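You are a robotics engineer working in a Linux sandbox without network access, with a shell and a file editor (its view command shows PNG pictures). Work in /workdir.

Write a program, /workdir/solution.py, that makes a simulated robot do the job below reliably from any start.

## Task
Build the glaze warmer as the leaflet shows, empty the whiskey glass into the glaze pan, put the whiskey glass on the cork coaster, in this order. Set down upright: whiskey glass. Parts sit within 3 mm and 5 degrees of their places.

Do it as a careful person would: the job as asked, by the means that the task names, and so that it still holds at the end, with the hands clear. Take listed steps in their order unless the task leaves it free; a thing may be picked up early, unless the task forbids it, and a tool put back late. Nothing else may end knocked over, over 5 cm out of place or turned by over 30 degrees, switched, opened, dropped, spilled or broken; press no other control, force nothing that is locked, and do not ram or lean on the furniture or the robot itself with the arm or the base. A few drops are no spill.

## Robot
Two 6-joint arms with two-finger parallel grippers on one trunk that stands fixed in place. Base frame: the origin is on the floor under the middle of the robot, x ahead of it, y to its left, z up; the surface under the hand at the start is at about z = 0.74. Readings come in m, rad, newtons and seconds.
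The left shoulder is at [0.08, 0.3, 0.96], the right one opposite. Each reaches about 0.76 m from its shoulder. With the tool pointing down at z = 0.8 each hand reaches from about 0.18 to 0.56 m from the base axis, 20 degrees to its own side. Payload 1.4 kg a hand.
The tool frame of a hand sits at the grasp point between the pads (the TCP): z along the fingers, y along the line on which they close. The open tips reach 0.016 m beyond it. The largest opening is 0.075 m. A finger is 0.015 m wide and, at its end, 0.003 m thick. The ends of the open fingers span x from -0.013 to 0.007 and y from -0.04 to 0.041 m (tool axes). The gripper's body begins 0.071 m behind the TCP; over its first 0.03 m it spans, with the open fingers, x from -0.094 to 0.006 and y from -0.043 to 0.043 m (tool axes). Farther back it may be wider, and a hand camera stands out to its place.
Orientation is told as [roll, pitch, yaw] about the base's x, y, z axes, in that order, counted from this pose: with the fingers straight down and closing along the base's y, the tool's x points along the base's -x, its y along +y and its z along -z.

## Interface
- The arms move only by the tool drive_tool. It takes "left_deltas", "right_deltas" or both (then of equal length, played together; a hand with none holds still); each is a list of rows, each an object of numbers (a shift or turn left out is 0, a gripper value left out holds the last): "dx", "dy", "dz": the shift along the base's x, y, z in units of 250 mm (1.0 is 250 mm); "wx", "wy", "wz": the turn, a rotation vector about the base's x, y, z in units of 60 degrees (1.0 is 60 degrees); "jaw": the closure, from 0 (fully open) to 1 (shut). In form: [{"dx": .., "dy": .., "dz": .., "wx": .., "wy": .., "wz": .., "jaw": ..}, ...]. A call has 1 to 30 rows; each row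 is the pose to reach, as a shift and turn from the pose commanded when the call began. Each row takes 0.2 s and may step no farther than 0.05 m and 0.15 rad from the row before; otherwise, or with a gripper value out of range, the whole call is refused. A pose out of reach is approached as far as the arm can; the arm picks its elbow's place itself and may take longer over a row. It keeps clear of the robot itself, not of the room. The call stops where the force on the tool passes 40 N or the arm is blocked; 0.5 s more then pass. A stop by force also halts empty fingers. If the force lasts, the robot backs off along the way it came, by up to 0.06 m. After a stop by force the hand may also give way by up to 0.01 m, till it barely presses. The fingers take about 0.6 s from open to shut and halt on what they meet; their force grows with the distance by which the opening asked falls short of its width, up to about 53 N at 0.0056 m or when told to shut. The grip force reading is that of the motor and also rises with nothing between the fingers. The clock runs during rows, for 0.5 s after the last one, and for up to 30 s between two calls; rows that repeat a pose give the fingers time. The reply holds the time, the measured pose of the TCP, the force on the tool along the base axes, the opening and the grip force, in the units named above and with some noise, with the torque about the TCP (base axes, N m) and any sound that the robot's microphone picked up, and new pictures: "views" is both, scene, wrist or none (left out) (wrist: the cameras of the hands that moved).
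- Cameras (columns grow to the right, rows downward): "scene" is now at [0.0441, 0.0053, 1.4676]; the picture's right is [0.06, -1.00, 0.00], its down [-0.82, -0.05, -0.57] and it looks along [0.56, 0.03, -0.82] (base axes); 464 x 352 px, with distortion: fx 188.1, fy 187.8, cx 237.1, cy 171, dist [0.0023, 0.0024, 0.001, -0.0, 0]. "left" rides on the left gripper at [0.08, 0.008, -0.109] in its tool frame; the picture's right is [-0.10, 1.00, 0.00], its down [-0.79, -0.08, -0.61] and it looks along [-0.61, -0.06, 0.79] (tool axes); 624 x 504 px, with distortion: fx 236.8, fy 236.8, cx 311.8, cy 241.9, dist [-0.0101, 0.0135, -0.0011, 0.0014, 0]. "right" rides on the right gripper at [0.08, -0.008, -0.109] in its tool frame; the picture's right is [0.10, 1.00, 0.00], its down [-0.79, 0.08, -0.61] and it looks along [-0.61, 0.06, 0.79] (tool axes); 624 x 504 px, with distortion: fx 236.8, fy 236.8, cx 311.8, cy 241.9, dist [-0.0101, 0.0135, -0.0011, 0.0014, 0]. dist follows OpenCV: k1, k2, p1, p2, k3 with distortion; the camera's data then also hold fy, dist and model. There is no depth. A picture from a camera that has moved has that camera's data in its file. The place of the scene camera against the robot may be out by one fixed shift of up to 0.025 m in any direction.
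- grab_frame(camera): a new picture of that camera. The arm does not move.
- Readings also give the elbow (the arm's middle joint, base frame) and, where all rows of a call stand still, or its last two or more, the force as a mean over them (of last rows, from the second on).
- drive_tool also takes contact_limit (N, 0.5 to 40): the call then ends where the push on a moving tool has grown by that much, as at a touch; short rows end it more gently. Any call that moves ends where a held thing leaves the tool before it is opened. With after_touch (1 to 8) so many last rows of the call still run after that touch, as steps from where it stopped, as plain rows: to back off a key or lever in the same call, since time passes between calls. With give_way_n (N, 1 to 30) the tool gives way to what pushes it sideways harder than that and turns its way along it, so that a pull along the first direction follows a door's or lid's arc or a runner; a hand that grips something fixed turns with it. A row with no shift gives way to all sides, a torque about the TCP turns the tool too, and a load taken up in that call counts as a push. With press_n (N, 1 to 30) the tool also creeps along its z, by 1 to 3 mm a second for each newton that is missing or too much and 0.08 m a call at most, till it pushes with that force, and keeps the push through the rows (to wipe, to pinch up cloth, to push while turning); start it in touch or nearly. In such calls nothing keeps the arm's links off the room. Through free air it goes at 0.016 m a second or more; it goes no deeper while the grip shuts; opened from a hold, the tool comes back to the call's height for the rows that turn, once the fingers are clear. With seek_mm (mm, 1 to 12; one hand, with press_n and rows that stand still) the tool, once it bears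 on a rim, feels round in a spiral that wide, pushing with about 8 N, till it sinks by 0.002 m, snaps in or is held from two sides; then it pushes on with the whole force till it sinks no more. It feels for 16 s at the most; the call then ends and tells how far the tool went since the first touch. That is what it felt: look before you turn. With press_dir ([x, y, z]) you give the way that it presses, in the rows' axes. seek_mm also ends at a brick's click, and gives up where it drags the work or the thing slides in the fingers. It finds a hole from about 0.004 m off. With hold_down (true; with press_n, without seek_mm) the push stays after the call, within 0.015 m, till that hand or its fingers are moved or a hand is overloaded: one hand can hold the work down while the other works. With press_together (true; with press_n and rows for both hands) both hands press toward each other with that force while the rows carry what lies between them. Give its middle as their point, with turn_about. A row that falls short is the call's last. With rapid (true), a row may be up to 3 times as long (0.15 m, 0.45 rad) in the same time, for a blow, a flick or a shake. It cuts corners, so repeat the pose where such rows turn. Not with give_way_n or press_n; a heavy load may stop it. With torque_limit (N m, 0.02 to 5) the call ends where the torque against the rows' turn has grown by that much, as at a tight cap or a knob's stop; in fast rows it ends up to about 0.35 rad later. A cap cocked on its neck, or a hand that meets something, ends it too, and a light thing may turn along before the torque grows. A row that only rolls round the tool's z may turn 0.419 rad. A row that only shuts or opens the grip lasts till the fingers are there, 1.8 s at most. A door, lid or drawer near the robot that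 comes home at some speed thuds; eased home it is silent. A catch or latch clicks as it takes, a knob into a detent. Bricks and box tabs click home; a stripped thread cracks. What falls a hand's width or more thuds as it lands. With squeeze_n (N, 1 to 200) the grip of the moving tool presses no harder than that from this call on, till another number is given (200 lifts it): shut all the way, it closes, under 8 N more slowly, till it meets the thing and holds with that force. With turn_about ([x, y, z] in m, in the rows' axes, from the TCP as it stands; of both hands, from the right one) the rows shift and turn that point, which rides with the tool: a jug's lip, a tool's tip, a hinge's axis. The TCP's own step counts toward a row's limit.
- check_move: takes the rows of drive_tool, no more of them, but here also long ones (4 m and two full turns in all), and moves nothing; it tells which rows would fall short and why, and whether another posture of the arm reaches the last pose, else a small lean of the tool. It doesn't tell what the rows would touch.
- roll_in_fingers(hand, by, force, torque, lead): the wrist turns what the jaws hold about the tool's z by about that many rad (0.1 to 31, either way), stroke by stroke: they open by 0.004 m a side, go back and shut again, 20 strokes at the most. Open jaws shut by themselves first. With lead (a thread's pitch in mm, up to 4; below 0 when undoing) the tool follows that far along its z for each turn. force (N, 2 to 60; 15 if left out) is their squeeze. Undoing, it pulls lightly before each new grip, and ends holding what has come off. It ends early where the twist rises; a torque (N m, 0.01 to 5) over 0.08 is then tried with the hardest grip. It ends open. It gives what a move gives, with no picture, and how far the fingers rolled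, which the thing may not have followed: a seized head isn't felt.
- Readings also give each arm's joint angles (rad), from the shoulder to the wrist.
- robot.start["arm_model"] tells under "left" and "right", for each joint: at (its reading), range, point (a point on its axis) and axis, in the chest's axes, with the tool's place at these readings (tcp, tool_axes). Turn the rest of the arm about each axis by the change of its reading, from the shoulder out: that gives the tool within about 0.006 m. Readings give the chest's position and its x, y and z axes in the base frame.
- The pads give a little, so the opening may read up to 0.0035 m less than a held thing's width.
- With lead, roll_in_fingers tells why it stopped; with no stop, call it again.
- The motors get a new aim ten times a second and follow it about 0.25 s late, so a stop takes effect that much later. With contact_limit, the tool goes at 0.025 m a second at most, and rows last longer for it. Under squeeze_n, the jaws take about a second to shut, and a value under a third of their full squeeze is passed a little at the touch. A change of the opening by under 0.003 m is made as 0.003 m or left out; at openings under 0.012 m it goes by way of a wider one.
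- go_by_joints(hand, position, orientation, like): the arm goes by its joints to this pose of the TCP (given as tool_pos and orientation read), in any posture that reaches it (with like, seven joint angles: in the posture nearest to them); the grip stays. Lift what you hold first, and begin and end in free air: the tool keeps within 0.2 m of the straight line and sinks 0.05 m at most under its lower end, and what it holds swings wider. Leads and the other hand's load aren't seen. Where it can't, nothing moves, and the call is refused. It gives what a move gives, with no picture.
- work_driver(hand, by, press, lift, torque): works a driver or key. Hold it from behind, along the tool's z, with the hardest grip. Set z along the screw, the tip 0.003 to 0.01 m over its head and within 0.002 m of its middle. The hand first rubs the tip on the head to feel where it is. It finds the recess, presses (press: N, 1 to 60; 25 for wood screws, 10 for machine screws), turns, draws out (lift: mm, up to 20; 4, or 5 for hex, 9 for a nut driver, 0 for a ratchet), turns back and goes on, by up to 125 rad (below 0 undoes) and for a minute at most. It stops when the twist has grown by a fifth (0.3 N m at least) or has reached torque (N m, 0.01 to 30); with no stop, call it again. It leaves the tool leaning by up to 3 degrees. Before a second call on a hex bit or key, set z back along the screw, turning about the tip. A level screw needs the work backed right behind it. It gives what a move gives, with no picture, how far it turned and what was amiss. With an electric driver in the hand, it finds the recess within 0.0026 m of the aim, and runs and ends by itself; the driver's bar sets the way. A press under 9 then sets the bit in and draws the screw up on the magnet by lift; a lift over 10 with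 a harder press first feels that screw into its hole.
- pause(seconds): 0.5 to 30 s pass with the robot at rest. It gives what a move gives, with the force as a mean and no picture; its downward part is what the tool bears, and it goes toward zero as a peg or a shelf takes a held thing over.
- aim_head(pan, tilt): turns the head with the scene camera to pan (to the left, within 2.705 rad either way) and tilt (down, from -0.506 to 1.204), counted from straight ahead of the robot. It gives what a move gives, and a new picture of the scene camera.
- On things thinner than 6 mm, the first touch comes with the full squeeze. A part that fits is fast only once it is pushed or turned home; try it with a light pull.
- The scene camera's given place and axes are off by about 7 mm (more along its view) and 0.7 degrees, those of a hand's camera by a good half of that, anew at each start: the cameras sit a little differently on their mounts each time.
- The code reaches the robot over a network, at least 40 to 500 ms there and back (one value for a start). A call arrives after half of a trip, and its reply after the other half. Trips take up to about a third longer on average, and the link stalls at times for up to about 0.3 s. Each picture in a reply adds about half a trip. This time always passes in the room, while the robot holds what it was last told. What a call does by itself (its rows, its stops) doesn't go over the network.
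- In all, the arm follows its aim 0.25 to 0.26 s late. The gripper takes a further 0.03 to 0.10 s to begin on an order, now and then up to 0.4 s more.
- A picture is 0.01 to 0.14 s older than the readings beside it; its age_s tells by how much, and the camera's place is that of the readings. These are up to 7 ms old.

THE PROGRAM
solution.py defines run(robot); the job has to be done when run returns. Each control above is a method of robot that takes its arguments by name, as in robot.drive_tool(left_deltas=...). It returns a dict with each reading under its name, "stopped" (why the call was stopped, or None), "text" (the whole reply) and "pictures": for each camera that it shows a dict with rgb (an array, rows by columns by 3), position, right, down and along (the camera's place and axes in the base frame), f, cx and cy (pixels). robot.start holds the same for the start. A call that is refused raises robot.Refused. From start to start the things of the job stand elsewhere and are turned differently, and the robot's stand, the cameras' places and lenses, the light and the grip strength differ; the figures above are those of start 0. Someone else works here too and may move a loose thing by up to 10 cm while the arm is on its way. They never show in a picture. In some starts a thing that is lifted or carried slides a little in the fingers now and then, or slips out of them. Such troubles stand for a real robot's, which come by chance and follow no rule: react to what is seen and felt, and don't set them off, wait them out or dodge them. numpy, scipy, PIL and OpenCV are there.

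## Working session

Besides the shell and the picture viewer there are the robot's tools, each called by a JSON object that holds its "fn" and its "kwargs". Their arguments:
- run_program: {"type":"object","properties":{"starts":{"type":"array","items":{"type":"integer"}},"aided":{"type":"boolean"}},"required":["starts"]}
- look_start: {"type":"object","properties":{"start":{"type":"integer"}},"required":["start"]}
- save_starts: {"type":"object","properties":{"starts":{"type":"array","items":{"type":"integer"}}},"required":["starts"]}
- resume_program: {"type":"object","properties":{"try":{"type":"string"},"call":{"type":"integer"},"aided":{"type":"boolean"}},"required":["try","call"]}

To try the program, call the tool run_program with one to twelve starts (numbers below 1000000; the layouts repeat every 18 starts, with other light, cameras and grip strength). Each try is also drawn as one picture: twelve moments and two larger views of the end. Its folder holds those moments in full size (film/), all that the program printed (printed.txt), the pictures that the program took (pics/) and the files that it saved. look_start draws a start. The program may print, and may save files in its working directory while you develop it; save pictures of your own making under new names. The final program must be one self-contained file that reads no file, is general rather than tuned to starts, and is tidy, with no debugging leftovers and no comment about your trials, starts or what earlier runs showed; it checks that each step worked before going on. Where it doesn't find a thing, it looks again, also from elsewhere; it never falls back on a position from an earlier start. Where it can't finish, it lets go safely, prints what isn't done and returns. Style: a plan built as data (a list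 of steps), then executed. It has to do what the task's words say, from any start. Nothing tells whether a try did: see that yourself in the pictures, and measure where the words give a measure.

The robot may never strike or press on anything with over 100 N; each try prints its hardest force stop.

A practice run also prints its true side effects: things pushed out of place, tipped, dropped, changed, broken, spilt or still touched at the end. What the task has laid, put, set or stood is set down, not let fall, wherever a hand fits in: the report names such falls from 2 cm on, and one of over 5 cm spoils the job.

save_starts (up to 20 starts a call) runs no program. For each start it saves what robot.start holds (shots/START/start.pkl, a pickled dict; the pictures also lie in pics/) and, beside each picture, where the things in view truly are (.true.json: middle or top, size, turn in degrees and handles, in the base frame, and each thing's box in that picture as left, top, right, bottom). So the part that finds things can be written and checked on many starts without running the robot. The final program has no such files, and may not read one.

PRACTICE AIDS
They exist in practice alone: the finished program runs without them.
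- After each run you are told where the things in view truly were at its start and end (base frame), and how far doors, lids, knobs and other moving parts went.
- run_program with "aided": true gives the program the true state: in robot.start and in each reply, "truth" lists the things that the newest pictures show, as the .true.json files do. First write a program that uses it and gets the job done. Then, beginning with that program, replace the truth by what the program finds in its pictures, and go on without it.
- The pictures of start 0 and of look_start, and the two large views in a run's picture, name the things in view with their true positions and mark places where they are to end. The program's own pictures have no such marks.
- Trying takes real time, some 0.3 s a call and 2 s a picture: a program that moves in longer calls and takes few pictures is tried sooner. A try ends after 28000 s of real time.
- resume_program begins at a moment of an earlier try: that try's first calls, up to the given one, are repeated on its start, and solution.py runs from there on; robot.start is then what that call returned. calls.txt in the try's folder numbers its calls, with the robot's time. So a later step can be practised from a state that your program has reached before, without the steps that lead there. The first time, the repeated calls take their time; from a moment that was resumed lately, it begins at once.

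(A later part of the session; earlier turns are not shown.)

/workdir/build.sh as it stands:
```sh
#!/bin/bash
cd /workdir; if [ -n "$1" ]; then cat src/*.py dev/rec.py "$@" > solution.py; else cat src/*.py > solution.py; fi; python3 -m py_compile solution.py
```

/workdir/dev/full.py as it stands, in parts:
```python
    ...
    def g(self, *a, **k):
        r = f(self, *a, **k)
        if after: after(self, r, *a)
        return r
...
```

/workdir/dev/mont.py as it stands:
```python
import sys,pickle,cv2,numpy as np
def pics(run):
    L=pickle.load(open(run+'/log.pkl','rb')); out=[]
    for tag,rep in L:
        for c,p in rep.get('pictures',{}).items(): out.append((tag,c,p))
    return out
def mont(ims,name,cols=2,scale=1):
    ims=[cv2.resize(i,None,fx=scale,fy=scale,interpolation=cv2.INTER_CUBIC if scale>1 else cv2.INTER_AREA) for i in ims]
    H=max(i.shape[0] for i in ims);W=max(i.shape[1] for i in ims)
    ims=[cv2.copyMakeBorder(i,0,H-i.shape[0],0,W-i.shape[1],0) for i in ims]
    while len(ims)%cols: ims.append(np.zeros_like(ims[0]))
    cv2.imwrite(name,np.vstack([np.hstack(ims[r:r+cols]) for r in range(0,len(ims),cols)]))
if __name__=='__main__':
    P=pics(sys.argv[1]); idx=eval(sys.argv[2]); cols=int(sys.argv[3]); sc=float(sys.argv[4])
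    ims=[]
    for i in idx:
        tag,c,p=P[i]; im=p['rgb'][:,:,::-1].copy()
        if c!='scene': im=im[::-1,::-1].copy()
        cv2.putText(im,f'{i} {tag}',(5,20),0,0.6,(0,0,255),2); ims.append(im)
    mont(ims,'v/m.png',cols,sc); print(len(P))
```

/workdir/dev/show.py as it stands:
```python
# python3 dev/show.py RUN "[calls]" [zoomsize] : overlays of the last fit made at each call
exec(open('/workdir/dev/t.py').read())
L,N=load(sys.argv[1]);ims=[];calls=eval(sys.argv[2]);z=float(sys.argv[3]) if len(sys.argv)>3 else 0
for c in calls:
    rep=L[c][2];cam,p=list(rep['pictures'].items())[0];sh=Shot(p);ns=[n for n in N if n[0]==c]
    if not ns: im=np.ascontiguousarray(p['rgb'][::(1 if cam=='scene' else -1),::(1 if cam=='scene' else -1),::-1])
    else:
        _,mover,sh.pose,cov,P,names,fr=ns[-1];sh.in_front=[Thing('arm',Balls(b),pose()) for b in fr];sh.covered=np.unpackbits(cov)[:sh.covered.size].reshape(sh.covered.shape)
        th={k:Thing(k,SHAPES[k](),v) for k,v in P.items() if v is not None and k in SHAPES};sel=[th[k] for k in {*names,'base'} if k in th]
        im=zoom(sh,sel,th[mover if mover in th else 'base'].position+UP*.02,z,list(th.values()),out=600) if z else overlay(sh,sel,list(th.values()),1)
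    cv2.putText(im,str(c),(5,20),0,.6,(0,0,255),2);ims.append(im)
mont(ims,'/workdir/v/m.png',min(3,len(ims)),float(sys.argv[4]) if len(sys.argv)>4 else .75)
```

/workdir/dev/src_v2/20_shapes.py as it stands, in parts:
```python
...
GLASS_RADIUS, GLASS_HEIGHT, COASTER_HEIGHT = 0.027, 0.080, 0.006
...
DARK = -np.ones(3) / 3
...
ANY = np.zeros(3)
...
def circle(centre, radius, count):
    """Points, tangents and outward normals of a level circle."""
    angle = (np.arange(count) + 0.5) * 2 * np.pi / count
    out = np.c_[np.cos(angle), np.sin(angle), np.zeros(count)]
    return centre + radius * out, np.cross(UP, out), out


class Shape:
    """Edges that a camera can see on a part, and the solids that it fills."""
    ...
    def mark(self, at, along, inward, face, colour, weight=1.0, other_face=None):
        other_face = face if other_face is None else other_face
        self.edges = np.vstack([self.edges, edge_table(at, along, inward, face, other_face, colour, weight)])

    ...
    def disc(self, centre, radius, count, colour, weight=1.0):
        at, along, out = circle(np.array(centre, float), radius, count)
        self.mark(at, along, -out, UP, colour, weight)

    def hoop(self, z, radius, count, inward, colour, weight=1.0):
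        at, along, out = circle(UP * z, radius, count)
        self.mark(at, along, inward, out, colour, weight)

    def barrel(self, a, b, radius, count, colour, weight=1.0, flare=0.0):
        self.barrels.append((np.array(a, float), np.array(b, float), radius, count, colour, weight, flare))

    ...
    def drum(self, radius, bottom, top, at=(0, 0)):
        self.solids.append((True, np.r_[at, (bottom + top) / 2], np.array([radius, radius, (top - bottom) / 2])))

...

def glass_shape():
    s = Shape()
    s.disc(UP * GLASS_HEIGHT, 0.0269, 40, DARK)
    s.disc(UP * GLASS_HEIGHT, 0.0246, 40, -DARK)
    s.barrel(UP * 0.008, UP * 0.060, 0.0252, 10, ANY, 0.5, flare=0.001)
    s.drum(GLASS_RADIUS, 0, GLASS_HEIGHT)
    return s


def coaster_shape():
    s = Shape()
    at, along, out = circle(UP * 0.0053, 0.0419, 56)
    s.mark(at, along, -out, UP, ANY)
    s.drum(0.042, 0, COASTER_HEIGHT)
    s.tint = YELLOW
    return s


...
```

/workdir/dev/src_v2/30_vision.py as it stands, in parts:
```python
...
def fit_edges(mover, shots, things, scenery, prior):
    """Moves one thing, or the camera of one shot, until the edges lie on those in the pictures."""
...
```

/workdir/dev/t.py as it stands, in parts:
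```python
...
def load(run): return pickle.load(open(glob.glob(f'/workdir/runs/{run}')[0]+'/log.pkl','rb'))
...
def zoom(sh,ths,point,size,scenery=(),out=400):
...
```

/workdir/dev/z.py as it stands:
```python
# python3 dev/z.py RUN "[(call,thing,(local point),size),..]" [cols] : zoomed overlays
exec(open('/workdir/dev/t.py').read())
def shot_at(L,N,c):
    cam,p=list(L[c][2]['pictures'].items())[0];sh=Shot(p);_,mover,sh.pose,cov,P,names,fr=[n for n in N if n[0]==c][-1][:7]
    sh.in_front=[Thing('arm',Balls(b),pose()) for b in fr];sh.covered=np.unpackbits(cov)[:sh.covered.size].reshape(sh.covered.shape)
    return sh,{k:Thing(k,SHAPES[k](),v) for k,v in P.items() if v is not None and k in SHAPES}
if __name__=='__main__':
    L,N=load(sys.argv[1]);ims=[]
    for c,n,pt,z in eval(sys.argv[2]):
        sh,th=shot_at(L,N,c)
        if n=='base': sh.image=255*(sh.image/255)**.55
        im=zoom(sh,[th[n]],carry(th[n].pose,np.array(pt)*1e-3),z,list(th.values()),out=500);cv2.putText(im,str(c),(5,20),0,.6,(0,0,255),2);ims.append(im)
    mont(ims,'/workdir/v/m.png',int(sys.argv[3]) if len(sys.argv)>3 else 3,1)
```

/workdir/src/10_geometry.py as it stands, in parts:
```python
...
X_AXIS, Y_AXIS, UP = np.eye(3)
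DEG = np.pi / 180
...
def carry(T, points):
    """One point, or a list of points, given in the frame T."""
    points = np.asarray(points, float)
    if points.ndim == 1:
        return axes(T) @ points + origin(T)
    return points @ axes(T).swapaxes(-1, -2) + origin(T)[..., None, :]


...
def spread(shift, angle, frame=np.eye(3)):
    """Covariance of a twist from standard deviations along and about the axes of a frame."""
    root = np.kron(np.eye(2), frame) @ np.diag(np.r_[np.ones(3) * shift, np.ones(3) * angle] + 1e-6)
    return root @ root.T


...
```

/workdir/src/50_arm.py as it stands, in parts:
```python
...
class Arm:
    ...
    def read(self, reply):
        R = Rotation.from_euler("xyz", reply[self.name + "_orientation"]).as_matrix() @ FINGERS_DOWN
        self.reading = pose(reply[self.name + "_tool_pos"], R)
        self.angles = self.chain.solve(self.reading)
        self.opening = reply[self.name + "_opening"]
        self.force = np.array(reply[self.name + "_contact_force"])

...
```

{"fn": "run_program", "kwargs": {"starts": [1,5,6,11], "aided": true}}

```text
start 1: the program ran to its end; ended at 498 s after 194 calls; force stops 0; side effects: warmer glass is still touched; picture: runs/014_start1/film.png
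truly, at the start (base frame, m): fuel can middle [0.39, -0.183, 0.772], turned -121.0 degrees; side frame middle [0.408, -0.315, 0.797], turned 0.0 degrees; side frame middle [0.456, -0.315, 0.797], turned 0.0 degrees; top plate middle [0.612, -0.32, 0.774], turned -90.0 degrees; glaze pan middle [0.568, 0.05, 0.794], turned -180.0 degrees; whiskey glass middle [0.379, -0.008, 0.792], turned -100.0 degrees; cork coaster middle [0.42, 0.097, 0.755], turned -90.0 degrees; white prep board middle [0.542, -0.135, 0.754], turned -90.0 degrees; warmer base middle [0.602, -0.135, 0.76], turned -90.0 degrees
truly, at the end (base frame, m): fuel can middle [0.603, -0.136, 0.778], turned -121.0 degrees; side frame middle [0.601, -0.075, 0.8], turned 90.0 degrees; top plate middle [0.602, -0.134, 0.837], turned -90.0 degrees; glaze pan middle [0.571, -0.105, 0.877], turned 136.0 degrees; whiskey glass middle [0.389, -0.509, 0.937], turned -131.0 degrees; cork coaster middle [0.42, 0.097, 0.755], turned -90.0 degrees; white prep board middle [0.542, -0.135, 0.754], turned -90.0 degrees
Trouble trying to empty the whiskey glass into the pan: [183] the glass does not show in the fingers
Trouble trying to empty the whiskey glass into the pan: [187] the glass does not show in the fingers
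Trouble trying to empty the whiskey glass into the pan: [190] the glass does not show in the fingers
Trouble trying to empty the whiskey glass into the pan: [193] the glass does not show in the fingers
Not done: empty the whiskey glass into the pan
Not done: set the whiskey glass on the coaster
calls 194 sim time 497.6 cpu 55.7

start 5: the program ran to its end; ended at 544 s after 213 calls; force stops 0; side effects: warmer glass is still touched; picture: runs/014_start5/film.png
truly, at the start (base frame, m): fuel can middle [0.427, 0.018, 0.772], turned 92.0 degrees; side frame middle [0.358, -0.215, 0.797], turned 0.0 degrees; side frame middle [0.406, -0.215, 0.797], turned 0.0 degrees; top plate middle [0.562, -0.22, 0.774], turned -90.0 degrees; glaze pan middle [0.518, 0.15, 0.794], turned -180.0 degrees; whiskey glass middle [0.338, 0.044, 0.792], turned 82.0 degrees; cork coaster middle [0.37, 0.197, 0.755], turned -90.0 degrees; white prep board middle [0.492, -0.035, 0.754], turned -90.0 degrees; warmer base middle [0.552, -0.035, 0.76], turned -90.0 degrees
truly, at the end (base frame, m): side frame middle [0.551, -0.095, 0.8], turned -89.0 degrees; side frame middle [0.551, 0.025, 0.8], turned -90.0 degrees; top plate middle [0.551, -0.035, 0.837], turned -90.0 degrees; glaze pan middle [0.519, -0.005, 0.877], turned 135.0 degrees; whiskey glass middle [0.391, -0.515, 0.941], turned 2.0 degrees; cork coaster middle [0.37, 0.197, 0.755], turned -90.0 degrees
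Trouble trying to stand a side frame in the left holes: [65] the far frame does not show in the fingers
Trouble trying to stand a side frame in the right holes: [101] the near frame does not show in the fingers
Trouble trying to empty the whiskey glass into the pan: [201] the glass does not show in the fingers
Trouble trying to empty the whiskey glass into the pan: [205] the glass does not show in the fingers
Trouble trying to empty the whiskey glass into the pan: [208] the glass does not show in the fingers
Trouble trying to empty the whiskey glass into the pan: [211] the glass does not show in the fingers
Not done: empty the whiskey glass into the pan
Not done: set the whiskey glass on the coaster
calls 213 sim time 543.8 cpu 57.7

start 6: the program ran to its end; ended at 509 s after 199 calls; force stops 0; side effects: warmer glass is still touched; picture: runs/014_start6/film.png
truly, at the start (base frame, m): fuel can middle [0.308, -0.004, 0.772], turned 0.0 degrees; side frame middle [0.308, -0.215, 0.797], turned 0.0 degrees; side frame middle [0.356, -0.215, 0.797], turned 0.0 degrees; top plate middle [0.512, -0.22, 0.774], turned -90.0 degrees; glaze pan middle [0.5, 0.223, 0.794], turned 100.0 degrees; whiskey glass middle [0.366, 0.109, 0.792], turned -37.0 degrees; cork coaster middle [0.339, 0.23, 0.755], turned 143.0 degrees; white prep board middle [0.442, -0.035, 0.754], turned -90.0 degrees; warmer base middle [0.502, -0.035, 0.76], turned -90.0 degrees
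truly, at the end (base frame, m): top plate middle [0.501, -0.035, 0.837], turned -90.0 degrees; glaze pan middle [0.471, -0.001, 0.877], turned 135.0 degrees; whiskey glass middle [0.395, 0.503, 0.935], turned 6.0 degrees; cork coaster middle [0.339, 0.23, 0.755], turned 143.0 degrees
Trouble trying to stand a side frame in the left holes: [57] the far frame does not show in the fingers
Trouble trying to stand a side frame in the right holes: [88] the near frame does not show in the fingers
Trouble trying to empty the whiskey glass into the pan: [187] the glass does not show in the fingers
Trouble trying to empty the whiskey glass into the pan: [191] the glass does not show in the fingers
Trouble trying to empty the whiskey glass into the pan: [194] the glass does not show in the fingers
Trouble trying to empty the whiskey glass into the pan: [197] the glass does not show in the fingers
Not done: empty the whiskey glass into the pan
Not done: set the whiskey glass on the coaster
calls 199 sim time 509.1 cpu 59.3

start 11: the program ran to its end; ended at 555 s after 217 calls; force stops 0; side effects: warmer glass is still touched; picture: runs/014_start11/film.png
truly, at the start (base frame, m): fuel can middle [0.298, -0.167, 0.772], turned 94.0 degrees; side frame middle [0.308, -0.265, 0.797], turned 0.0 degrees; side frame middle [0.356, -0.265, 0.797], turned 0.0 degrees; top plate middle [0.512, -0.27, 0.774], turned -90.0 degrees; glaze pan middle [0.468, 0.1, 0.794], turned -180.0 degrees; whiskey glass middle [0.327, 0.015, 0.792], turned -90.0 degrees; cork coaster middle [0.287, 0.112, 0.755], turned -70.0 degrees; white prep board middle [0.442, -0.085, 0.754], turned -90.0 degrees; warmer base middle [0.502, -0.085, 0.76], turned -90.0 degrees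; glaze warmer leaflet middle [0.743, -0.085, 0.873], turned -88.0 degrees
truly, at the end (base frame, m): top plate middle [0.502, -0.086, 0.837], turned -90.0 degrees; glaze pan middle [0.469, -0.055, 0.877], turned 135.0 degrees; whiskey glass middle [0.386, -0.511, 0.936], turned -174.0 degrees; cork coaster middle [0.287, 0.112, 0.755], turned -70.0 degrees
   [26] STOPPED stopped in row 13 (left hand): the held thing left the tool; the commanded pose is now the measured one
Trouble trying to put the fuel can into the recess of the base: [26] the left hand was stopped: stopped in row 13 (left hand): the held thing left the tool; the commanded pose is now the measured one
Trouble trying to empty the whiskey glass into the pan: [204] the glass does not show in the fingers
Trouble trying to empty the whiskey glass into the pan: [209] the glass does not show in the fingers
Trouble trying to empty the whiskey glass into the pan: [212] the glass does not show in the fingers
Trouble trying to empty the whiskey glass into the pan: [215] the glass does not show in the fingers
Not done: empty the whiskey glass into the pan
Not done: set the whiskey glass on the coaster
calls 217 sim time 555.3 cpu 65.3
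```

```bash
cd /workdir
export OMP_NUM_THREADS=1 OPENBLAS_NUM_THREADS=1; awk '/===== empty/,0' runs/014_start6/dbg.txt | cut -c1-150 | head -40; python3 dev/show.py 014_start6 "[175,180,187,191,57,88]" 0 0.75
```

```text
[174] ===== empty the whiskey glass into the pan t 439.4
[177]   fit [177] camera share 0.84 of 172 (-0.6 -0.5 -0.3 mm, -0.1 -0.1 -0.1 deg) sd (0.8 0.7 0.6 mm, 0.1 0.1 0.1 deg)
[177]   fit [177] base share 0.68 of 73 (-0.0 -0.2 -0.1 mm, 0.0 0.0 -0.0 deg) sd (0.8 0.6 0.9 mm, 0.4 0.5 0.4 deg)
[177]   fit [177] glass share 0.88 of 90 (-0.0 -0.6 -0.3 mm, -0.1 -0.1 -0.0 deg) sd (0.8 0.6 0.7 mm, 0.4 0.4 2.0 deg)
[177]   fit [177] coaster share 0.87 of 35 (-0.6 1.2 0.3 mm, 0.1 -0.1 0.0 deg) sd (0.5 0.3 0.9 mm, 0.5 0.5 2.0 deg)
[179] fingers left 0.0750 0.0 [-0.4 -0.1  0.9]
[180] ease left () err (-1.2 -0.3 -1.2 mm, -0.2 0.7 -0.2 deg) F [ 0.2 -0.5 -0.8]
[181]   fit [181] camera share 0.79 of 99 (0.5 -1.1 -1.4 mm, 0.1 0.1 -0.1 deg) sd (0.7 0.8 0.6 mm, 0.1 0.1 0.2 deg)
[181]   fit [181] base share 0.70 of 71 (-0.3 0.2 0.1 mm, -0.0 -0.0 0.3 deg) sd (1.4 0.8 0.7 mm, 0.3 0.4 0.5 deg)
[181]   fit [181] glass share 0.60 of 90 (0.7 -0.9 0.6 mm, 0.0 -0.3 0.0 deg) sd (0.8 0.3 0.2 mm, 0.2 0.3 2.0 deg)
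[181]   fit [181] coaster share 0.95 of 8 (-0.1 1.8 0.1 mm, 0.0 -0.0 0.0 deg) sd (1.5 1.3 0.9 mm, 0.5 0.5 2.0 deg)
[181]   fit [181] glass share 0.60 of 90 (0.7 -0.9 0.6 mm, 0.0 -0.3 0.0 deg) sd (0.8 0.3 0.2 mm, 0.2 0.3 2.0 deg)
[183] ease left () err (0.3 0.8 0.3 mm, 0.0 -0.0 0.1 deg) F [0.1 0.2 0.7]
[184] fingers left 0.0522 30.8 [ 0.5 -0.2 -0.1]
[185] ease left () err (-0.2 -0.6 0.5 mm, 0.1 -0.0 0.1 deg) F [ 0.9 -0.6 -0.9]
[187]   fit [187] camera share 0.77 of 96 (0.6 0.4 -0.8 mm, 0.1 0.1 -0.0 deg) sd (0.7 0.8 0.6 mm, 0.1 0.1 0.1 deg)
[187]   fit [187] camera share 0.77 of 95 (1.0 0.7 -0.4 mm, 0.1 0.2 -0.1 deg) sd (0.8 1.1 0.7 mm, 0.1 0.2 0.2 deg)
[187]   fit [187] glass share 0.91 of 6 (-1.0 0.1 0.0 mm, 0.0 -0.5 -0.0 deg) sd (1.3 0.4 2.0 mm, 0.7 1.9 0.8 deg)
[187]   fit [187] glass share 0.90 of 6 (-1.9 0.3 -0.0 mm, 0.1 -0.9 -0.0 deg) sd (2.3 0.7 6.0 mm, 1.4 4.7 2.4 deg)
[187] TROUBLE the glass does not show in the fingers
[190] ease left () err (2.1 -1.3 0.5 mm, -1.5 2.6 0.7 deg) F [ 0.1  0.4 -2. ]
[191]   fit [191] camera share 0.00 of 0 (0.0 0.0 0.0 mm, 0.0 0.0 0.0 deg) sd (1.7 1.7 1.7 mm, 0.2 0.2 0.2 deg)
[191]   fit [191] camera share 0.00 of 0 (0.0 0.0 0.0 mm, 0.0 0.0 0.0 deg) sd (1.7 1.7 1.7 mm, 0.2 0.2 0.2 deg)
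[191]   fit [191] glass share 0.82 of 6 (0.5 -0.3 -0.0 mm, 0.1 0.3 -0.0 deg) sd (0.8 1.2 2.0 mm, 1.6 1.1 0.8 deg)
[191]   fit [191] glass share 0.95 of 6 (1.1 -1.1 -0.0 mm, -0.1 0.4 -0.0 deg) sd (1.6 2.3 6.0 mm, 4.3 2.9 2.4 deg)
[191] TROUBLE the glass does not show in the fingers
[193] ease left () err (0.4 0.6 1.5 mm, 2.4 -0.4 -1.1 deg) F [-0.2 -0.6 -2.2]
[194]   fit [194] camera share 1.00 of 19 (-1.1 0.3 -1.4 mm, 0.1 0.1 -0.1 deg) sd (1.3 1.4 1.4 mm, 0.2 0.2 0.2 deg)
[194]   fit [194] glass share 0.92 of 6 (-0.2 0.5 0.0 mm, -0.1 -0.2 -0.0 deg) sd (1.2 0.5 2.0 mm, 0.8 1.9 0.8 deg)
[194]   fit [194] glass share 0.96 of 6 (-0.3 0.6 0.0 mm, -0.1 -1.7 -0.1 deg) sd (2.4 0.8 6.0 mm, 1.7 4.7 2.4 deg)
[194] TROUBLE the glass does not show in the fingers
[196] ease left () err (-0.5 -1.7 -1.9 mm, 0.1 -0.1 0.2 deg) F [-0.3  0.5 -2. ]
[197]   fit [197] camera share 1.00 of 18 (-0.3 0.1 -0.4 mm, 0.0 0.0 -0.0 deg) sd (1.3 1.4 1.3 mm, 0.1 0.2 0.2 deg)
[197]   fit [197] glass share 0.98 of 6 (-0.1 0.5 -0.0 mm, -0.2 -0.0 -0.0 deg) sd (1.2 0.4 2.0 mm, 0.8 1.8 0.8 deg)
[197]   fit [197] glass share 0.99 of 6 (-0.2 0.5 -0.0 mm, -0.2 0.3 0.0 deg) sd (2.2 0.7 6.0 mm, 1.6 4.8 2.4 deg)
[197] TROUBLE the glass does not show in the fingersTraceback (most recent call last):
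  File "/workdir/dev/show.py", line 5, in <module>
    rep=L[c][2];cam,p=list(rep['pictures'].items())[0];sh=Shot(p);ns=[n for n in N if n[0]==c]
                      ~~~~~~~~~~~~~~~~~~~~~~~~~~~~~^^^
IndexError: list index out of range
```

```bash
cd /workdir; export OMP_NUM_THREADS=1 OPENBLAS_NUM_THREADS=1; python3 dev/show.py 014_start6 "[177,181,187,191,57,88]" 0 0.75; sed -n '/\[5[0-9]\]/p' runs/014_start6/dbg.txt | cut -c1-150 | head -30
```

```text
[50] ease right () err (1.8 0.2 5.3 mm, 0.5 -0.1 -0.1 deg) F [-0.6 -0.5  0.4]
[51]   fit [51] camera share 0.96 of 184 (0.3 0.7 0.6 mm, 0.1 -0.0 0.1 deg) sd (0.4 0.6 0.7 mm, 0.1 0.1 0.1 deg)
[51]   fit [51] base share 0.95 of 127 (0.1 0.2 -0.2 mm, -0.0 0.1 0.1 deg) sd (0.5 1.0 0.5 mm, 0.2 0.2 0.3 deg)
[51]   fit [51] plate share 0.79 of 98 (0.1 0.1 0.1 mm, 0.2 0.1 0.2 deg) sd (0.5 0.8 0.7 mm, 0.3 0.2 0.3 deg)
[51]   fit [51] near frame share 0.83 of 98 (-0.3 0.2 0.4 mm, 0.0 -0.1 0.1 deg) sd (0.3 0.7 0.7 mm, 0.4 0.2 0.2 deg)
[51]   fit [51] far frame share 0.74 of 42 (-0.1 0.6 0.1 mm, -0.0 0.1 -0.0 deg) sd (0.5 1.8 0.9 mm, 0.5 0.4 0.3 deg)
[51]   fit [51] pan share 0.95 of 59 (0.6 1.1 0.3 mm, 0.0 -0.0 0.0 deg) sd (1.2 2.2 0.6 mm, 0.4 0.4 2.0 deg)
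[51]   fit [51] glass share 0.46 of 68 (0.4 -0.6 -0.2 mm, 0.1 0.1 0.0 deg) sd (0.9 3.2 0.7 mm, 0.5 0.5 2.0 deg)
[51]   fit [51] coaster share 0.83 of 23 (-0.0 -0.2 -0.1 mm, -0.1 -0.0 -0.0 deg) sd (1.3 3.0 0.8 mm, 0.5 0.5 2.0 deg)
[51]   fit [51] far frame share 0.74 of 42 (-0.1 0.6 0.1 mm, -0.0 0.1 -0.0 deg) sd (0.5 1.8 0.9 mm, 0.5 0.4 0.3 deg)
[53] ease right () err (-0.6 1.0 -0.5 mm, 0.1 -0.0 -0.1 deg) F [ 1.1 -0.5  0. ]
[54] fingers right 0.0078 52.0 [ 0.8 -0.6 -0.1]
[55] ease right () err (-0.5 -0.2 0.1 mm, 0.1 0.1 -0.0 deg) F [-0.1  0.  -1.8]
[57]   fit [57] camera share 0.96 of 192 (0.1 0.3 -0.4 mm, 0.1 -0.0 0.1 deg) sd (0.3 0.5 0.5 mm, 0.1 0.1 0.1 deg)
[57]   fit [57] far frame share 0.82 of 18 (0.4 0.4 -0.0 mm, -0.2 0.3 0.0 deg) sd (0.4 1.8 2.0 mm, 1.9 0.4 0.4 deg)
[57]   fit [57] far frame share 0.82 of 20 (0.4 2.0 -0.3 mm, -0.3 0.2 -0.2 deg) sd (0.4 3.2 3.4 mm, 4.1 0.6 0.5 deg)
[57] TROUBLE the far frame does not show in the fingers
[57] -- seat far frame right grip z-lean 35
```

View /workdir/v/m.png

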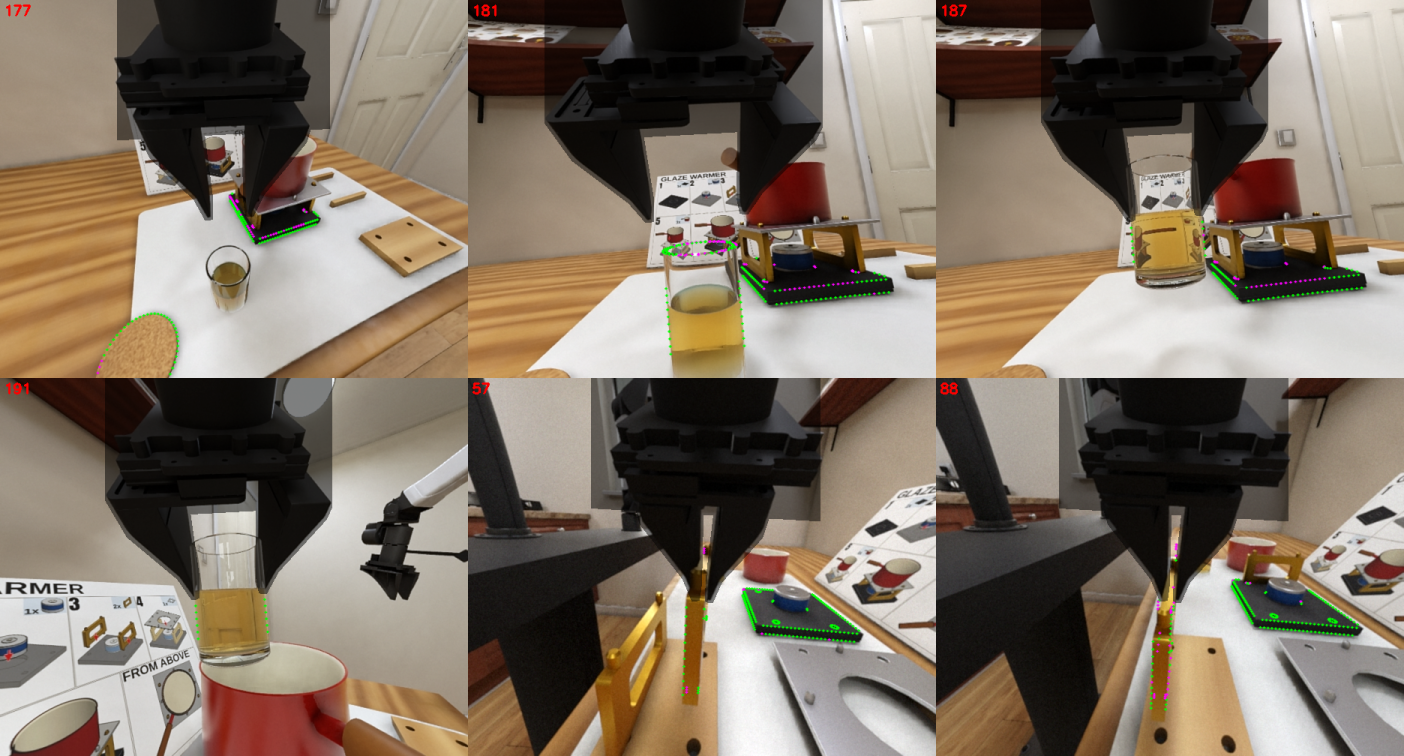

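```bash
cd /workdir; export OMP_NUM_THREADS=1 OPENBLAS_NUM_THREADS=1; python3 - <<'E'
s=open('src/20_shapes.py').read()
old=s[s.index('def glass_shape'):s.index('def coaster_shape')]
new='''def glass_shape():
    s = Shape()
    s.disc(UP * GLASS_HEIGHT, 0.0269, 40, DARK)
    s.disc(UP * GLASS_HEIGHT, 0.0246, 40, -DARK)
    at, along, _ = circle(UP * GLASS_HEIGHT, 0.026, 24)
    s.mark(at, along, -UP, -UP, DARK)
    s.hoop(0.0003, 0.0245, 32, UP, DARK)
    s.barrel(UP * 0.008, UP * 0.060, 0.0252, 10, ANY, 0.5, flare=0.001)
    s.drum(GLASS_RADIUS, 0, GLASS_HEIGHT)
    s.shading = 0
    return s


'''
open('src/20_shapes.py','w').write(s.replace(old,new))
E
cat > dev/b9.py <<'E'
__name__='x';exec(open('/workdir/dev/z.py').read())
ims=[]
for run,calls in (('014_start6',(187,191,197,177)),('014_start1',(183,187,193)),('014_start5',(201,205)),('014_start11',(204,209,212))):
    L,N=load(run)
    for c in calls:
        sh,th=shot_at(L,N,c);g=th['glass']
        f=fit_edges(g,[sh],[g],list(th.values()),spread(.002,1*DEG));print(run,c,'%.2f of %d'%(f.share,f.in_view),f.twist[:3]*1e3,f.twist[3:]/DEG)
        ims.append(zoom(sh,[g],carry(g.pose,UP*.04),.11,list(th.values()),out=380))
mont(ims,'/workdir/v/m.png',4,1)
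E
python3 dev/b9.py
```

```text
014_start6 187 0.83 of 37 [ 0.3082 -0.0761  0.2988] [-0.2648  0.1102 -0.0006]
014_start6 191 0.93 of 37 [-1.7155  2.0991  0.3207] [-0.4039 -0.2579  0.0269]
014_start6 197 0.89 of 37 [-1.2187  0.0534  0.1751] [ 0.107  -0.6195  0.0009]
014_start6 177 0.83 of 103 [ 0.0532 -0.8408 -0.3805] [-0.2796 -0.1171 -0.0023]
014_start1 183 0.80 of 36 [-0.1393 -0.0217  0.0961] [-0.3396 -0.5868  0.0036]
014_start1 187 0.91 of 36 [-0.2471  0.0063  0.324 ] [ 0.0806  0.6509 -0.006 ]
014_start1 193 0.89 of 36 [-0.1729  0.0465  0.3136] [ 0.1455  0.4724 -0.0041]
014_start5 201 0.60 of 39 [-1.4129 -0.3457  5.9548] [ 0.3789 -0.8764  0.0277]
014_start5 205 0.47 of 39 [0.3766 0.1046 4.4448] [-0.3603 -0.0236  0.0124]
014_start11 204 0.56 of 36 [-0.103   0.1529  1.3181] [ 0.5555 -0.2335 -0.0124]
014_start11 209 0.93 of 36 [-0.3902 -0.0377  1.2871] [-0.6453 -1.0823  0.0305]
014_start11 212 0.90 of 36 [-0.1705 -0.123   1.2759] [-0.849  -1.2875  0.0176]
```

View /workdir/v/m.png

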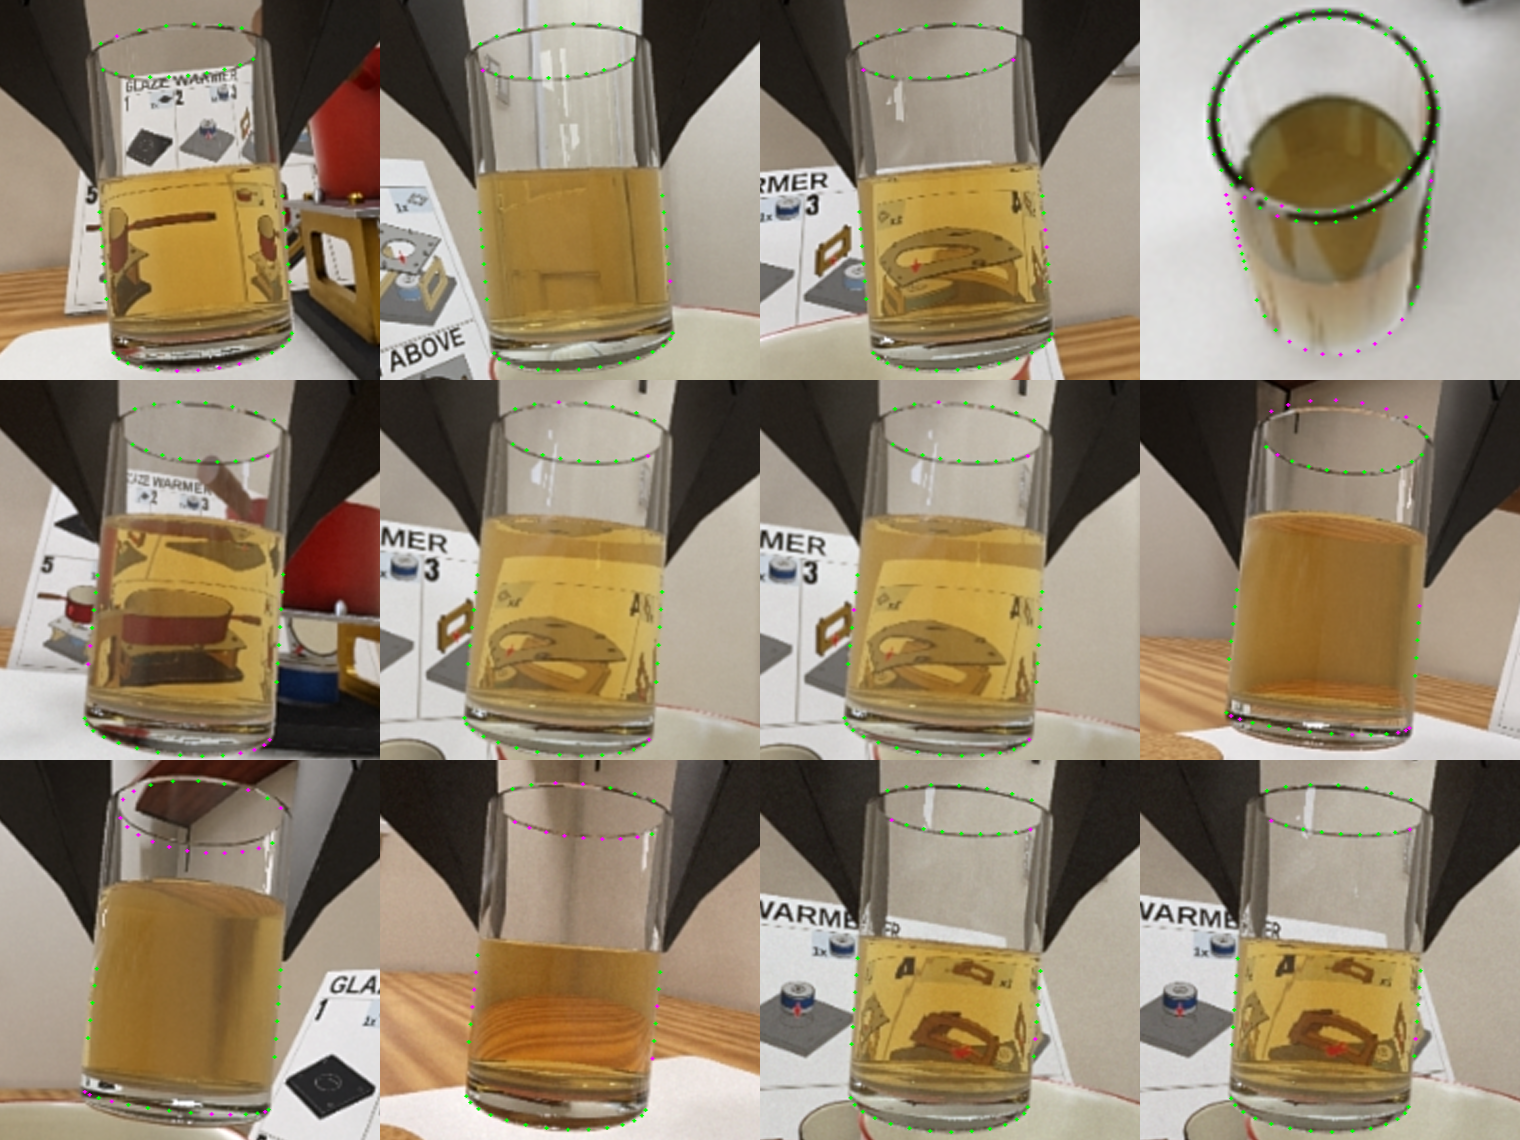

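```bash
cd /workdir; export OMP_NUM_THREADS=1 OPENBLAS_NUM_THREADS=1; sed -n '/^\[2[0-9]\]/p;/^\[3[0-9]\]/p' runs/014_start11/dbg.txt | grep -v "fit " | cut -c1-170; python3 - <<'E'
exec(open('/workdir/dev/t.py').read())
L,N=load('014_start11')
for c in range(20,36):
    n,k,r=L[c];print(c,r['time_s'],r['left_tool_pos'],r['left_opening'],r['left_grasp_force'],len(k.get('left_deltas',[])),[(o['centre'],o['tilt']) for o in r.get('truth',[]) if 'can' in o['name']],[l for l in r['text'].split('\n') if 'sound' in l or 'heard' in l])
E
for s in 1 5 6 11; do echo "== $s"; awk '/-- seat/,/truth/' runs/014_start$s/dbg.txt | grep -v "fit \|fingers" | cut -c1-110 | awk '/-- seat/{printf "\n%s %s %s:",$4,$5,$6} /ease.*\(.*,\)/{printf " PUSH"} /ease/{n++} /truth/{if(n)printf " eases=%d",n; n=0}'; echo; done
```

```text
[20] ease left () err (1.3 0.0 3.6 mm, -0.5 -0.3 0.1 deg) F [-0.6  1.  -0.1]
[23] ease left () err (-1.6 0.7 -0.4 mm, 0.2 0.2 -0.2 deg) F [-0.5  0.6 -0.1]
[24] fingers left 0.0551 36.3 [0.  0.2 0.7]
[25] ease left () err (0.7 -1.0 1.0 mm, -0.2 -0.1 0.1 deg) F [-0.6 -0.9 -0.4]
[26] TROUBLE the left hand was stopped: stopped in row 13 (left hand): the held thing left the tool; the commanded pose is now the measured one
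[27] fingers left 0.0750 0.1 [ 0.3 -0.3  0.3]
[33] search can True (array([ 0.2913, -0.1728,  0.7524]), 0, 0)
[38] fingers left 0.0750 0.1 [-0.1  0.2  0.7]
[39] ease left () err (0.4 0.1 0.1 mm, 0.0 0.0 -0.1 deg) F [-0.1 -0.1 -0.1]
20 72.7 [0.2919, -0.1791, 0.8878] 0.075 0.0 12 [([0.298, -0.167, 0.772], 0)] []
21 73.4 [0.2919, -0.1791, 0.8877] 0.075 0.0 1 [([0.298, -0.167, 0.772], 0)] []
22 77.5 [0.292, -0.1822, 0.8004] 0.075 0.0 14 [([0.298, -0.167, 0.772], 0)] []
23 80.5 [0.2902, -0.1809, 0.7962] 0.075 0.0 12 [([0.298, -0.167, 0.772], 0)] []
24 82.1 [0.2904, -0.1806, 0.7962] 0.0551 36.3 2 [([0.298, -0.167, 0.772], 0)] []
25 85.1 [0.2911, -0.1816, 0.7972] 0.0551 36.1 12 [([0.298, -0.168, 0.773], 0)] []
26 88.5 [0.2934, -0.1823, 0.8843] 0.0228 0.0 14 [([0.281, -0.17, 0.772], 0)] []
27 89.8 [0.2928, -0.1822, 0.8835] 0.075 0.1 2 [([0.281, -0.17, 0.772], 0)] []
28 92.2 [0.2922, -0.1807, 0.9283] 0.075 0.1 9 [([0.281, -0.17, 0.772], 0)] []
29 97.7 [0.2632, 0.5514, 0.9742] 0.075 0.1 24 [([0.281, -0.17, 0.772], 0)] []
30 101.1 [0.2631, 0.5513, 0.9743] 0.075 0.1 0 [([0.281, -0.17, 0.772], 0)] []
31 101.8 [0.2631, 0.5513, 0.9743] 0.075 0.0 0 [([0.281, -0.17, 0.772], 0)] []
32 108.3 [0.263, 0.5514, 0.9745] 0.075 0.2 0 [([0.281, -0.17, 0.772], 0)] []
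33 109.1 [0.263, 0.5514, 0.9745] 0.075 0.0 0 [([0.281, -0.17, 0.772], 0)] []
34 115.2 [0.263, 0.5515, 0.9746] 0.075 0.1 0 [([0.281, -0.17, 0.772], 0)] []
35 120.5 [0.329, -0.1089, 0.9592] 0.075 0.1 22 [([0.281, -0.17, 0.772], 0)] []
== 1

can right grip: PUSH eases=4
far frame right: PUSH eases=5
near frame right: PUSH eases=4
plate right grip: PUSH eases=5
pan right grip: PUSH eases=7
== 5

can right grip: PUSH eases=10
far frame right: PUSH eases=7
near frame right: PUSH eases=6
plate right grip: PUSH eases=8
pan left grip: PUSH eases=8
== 6

can right grip: PUSH eases=5
far frame right: PUSH eases=5
near frame right: PUSH eases=9
plate right grip: PUSH eases=7
pan left grip: PUSH eases=4
== 11

can left grip: PUSH eases=4
far frame right: PUSH eases=6
near frame right: PUSH eases=6
plate right grip: PUSH eases=6
pan left grip: PUSH eases=7
```

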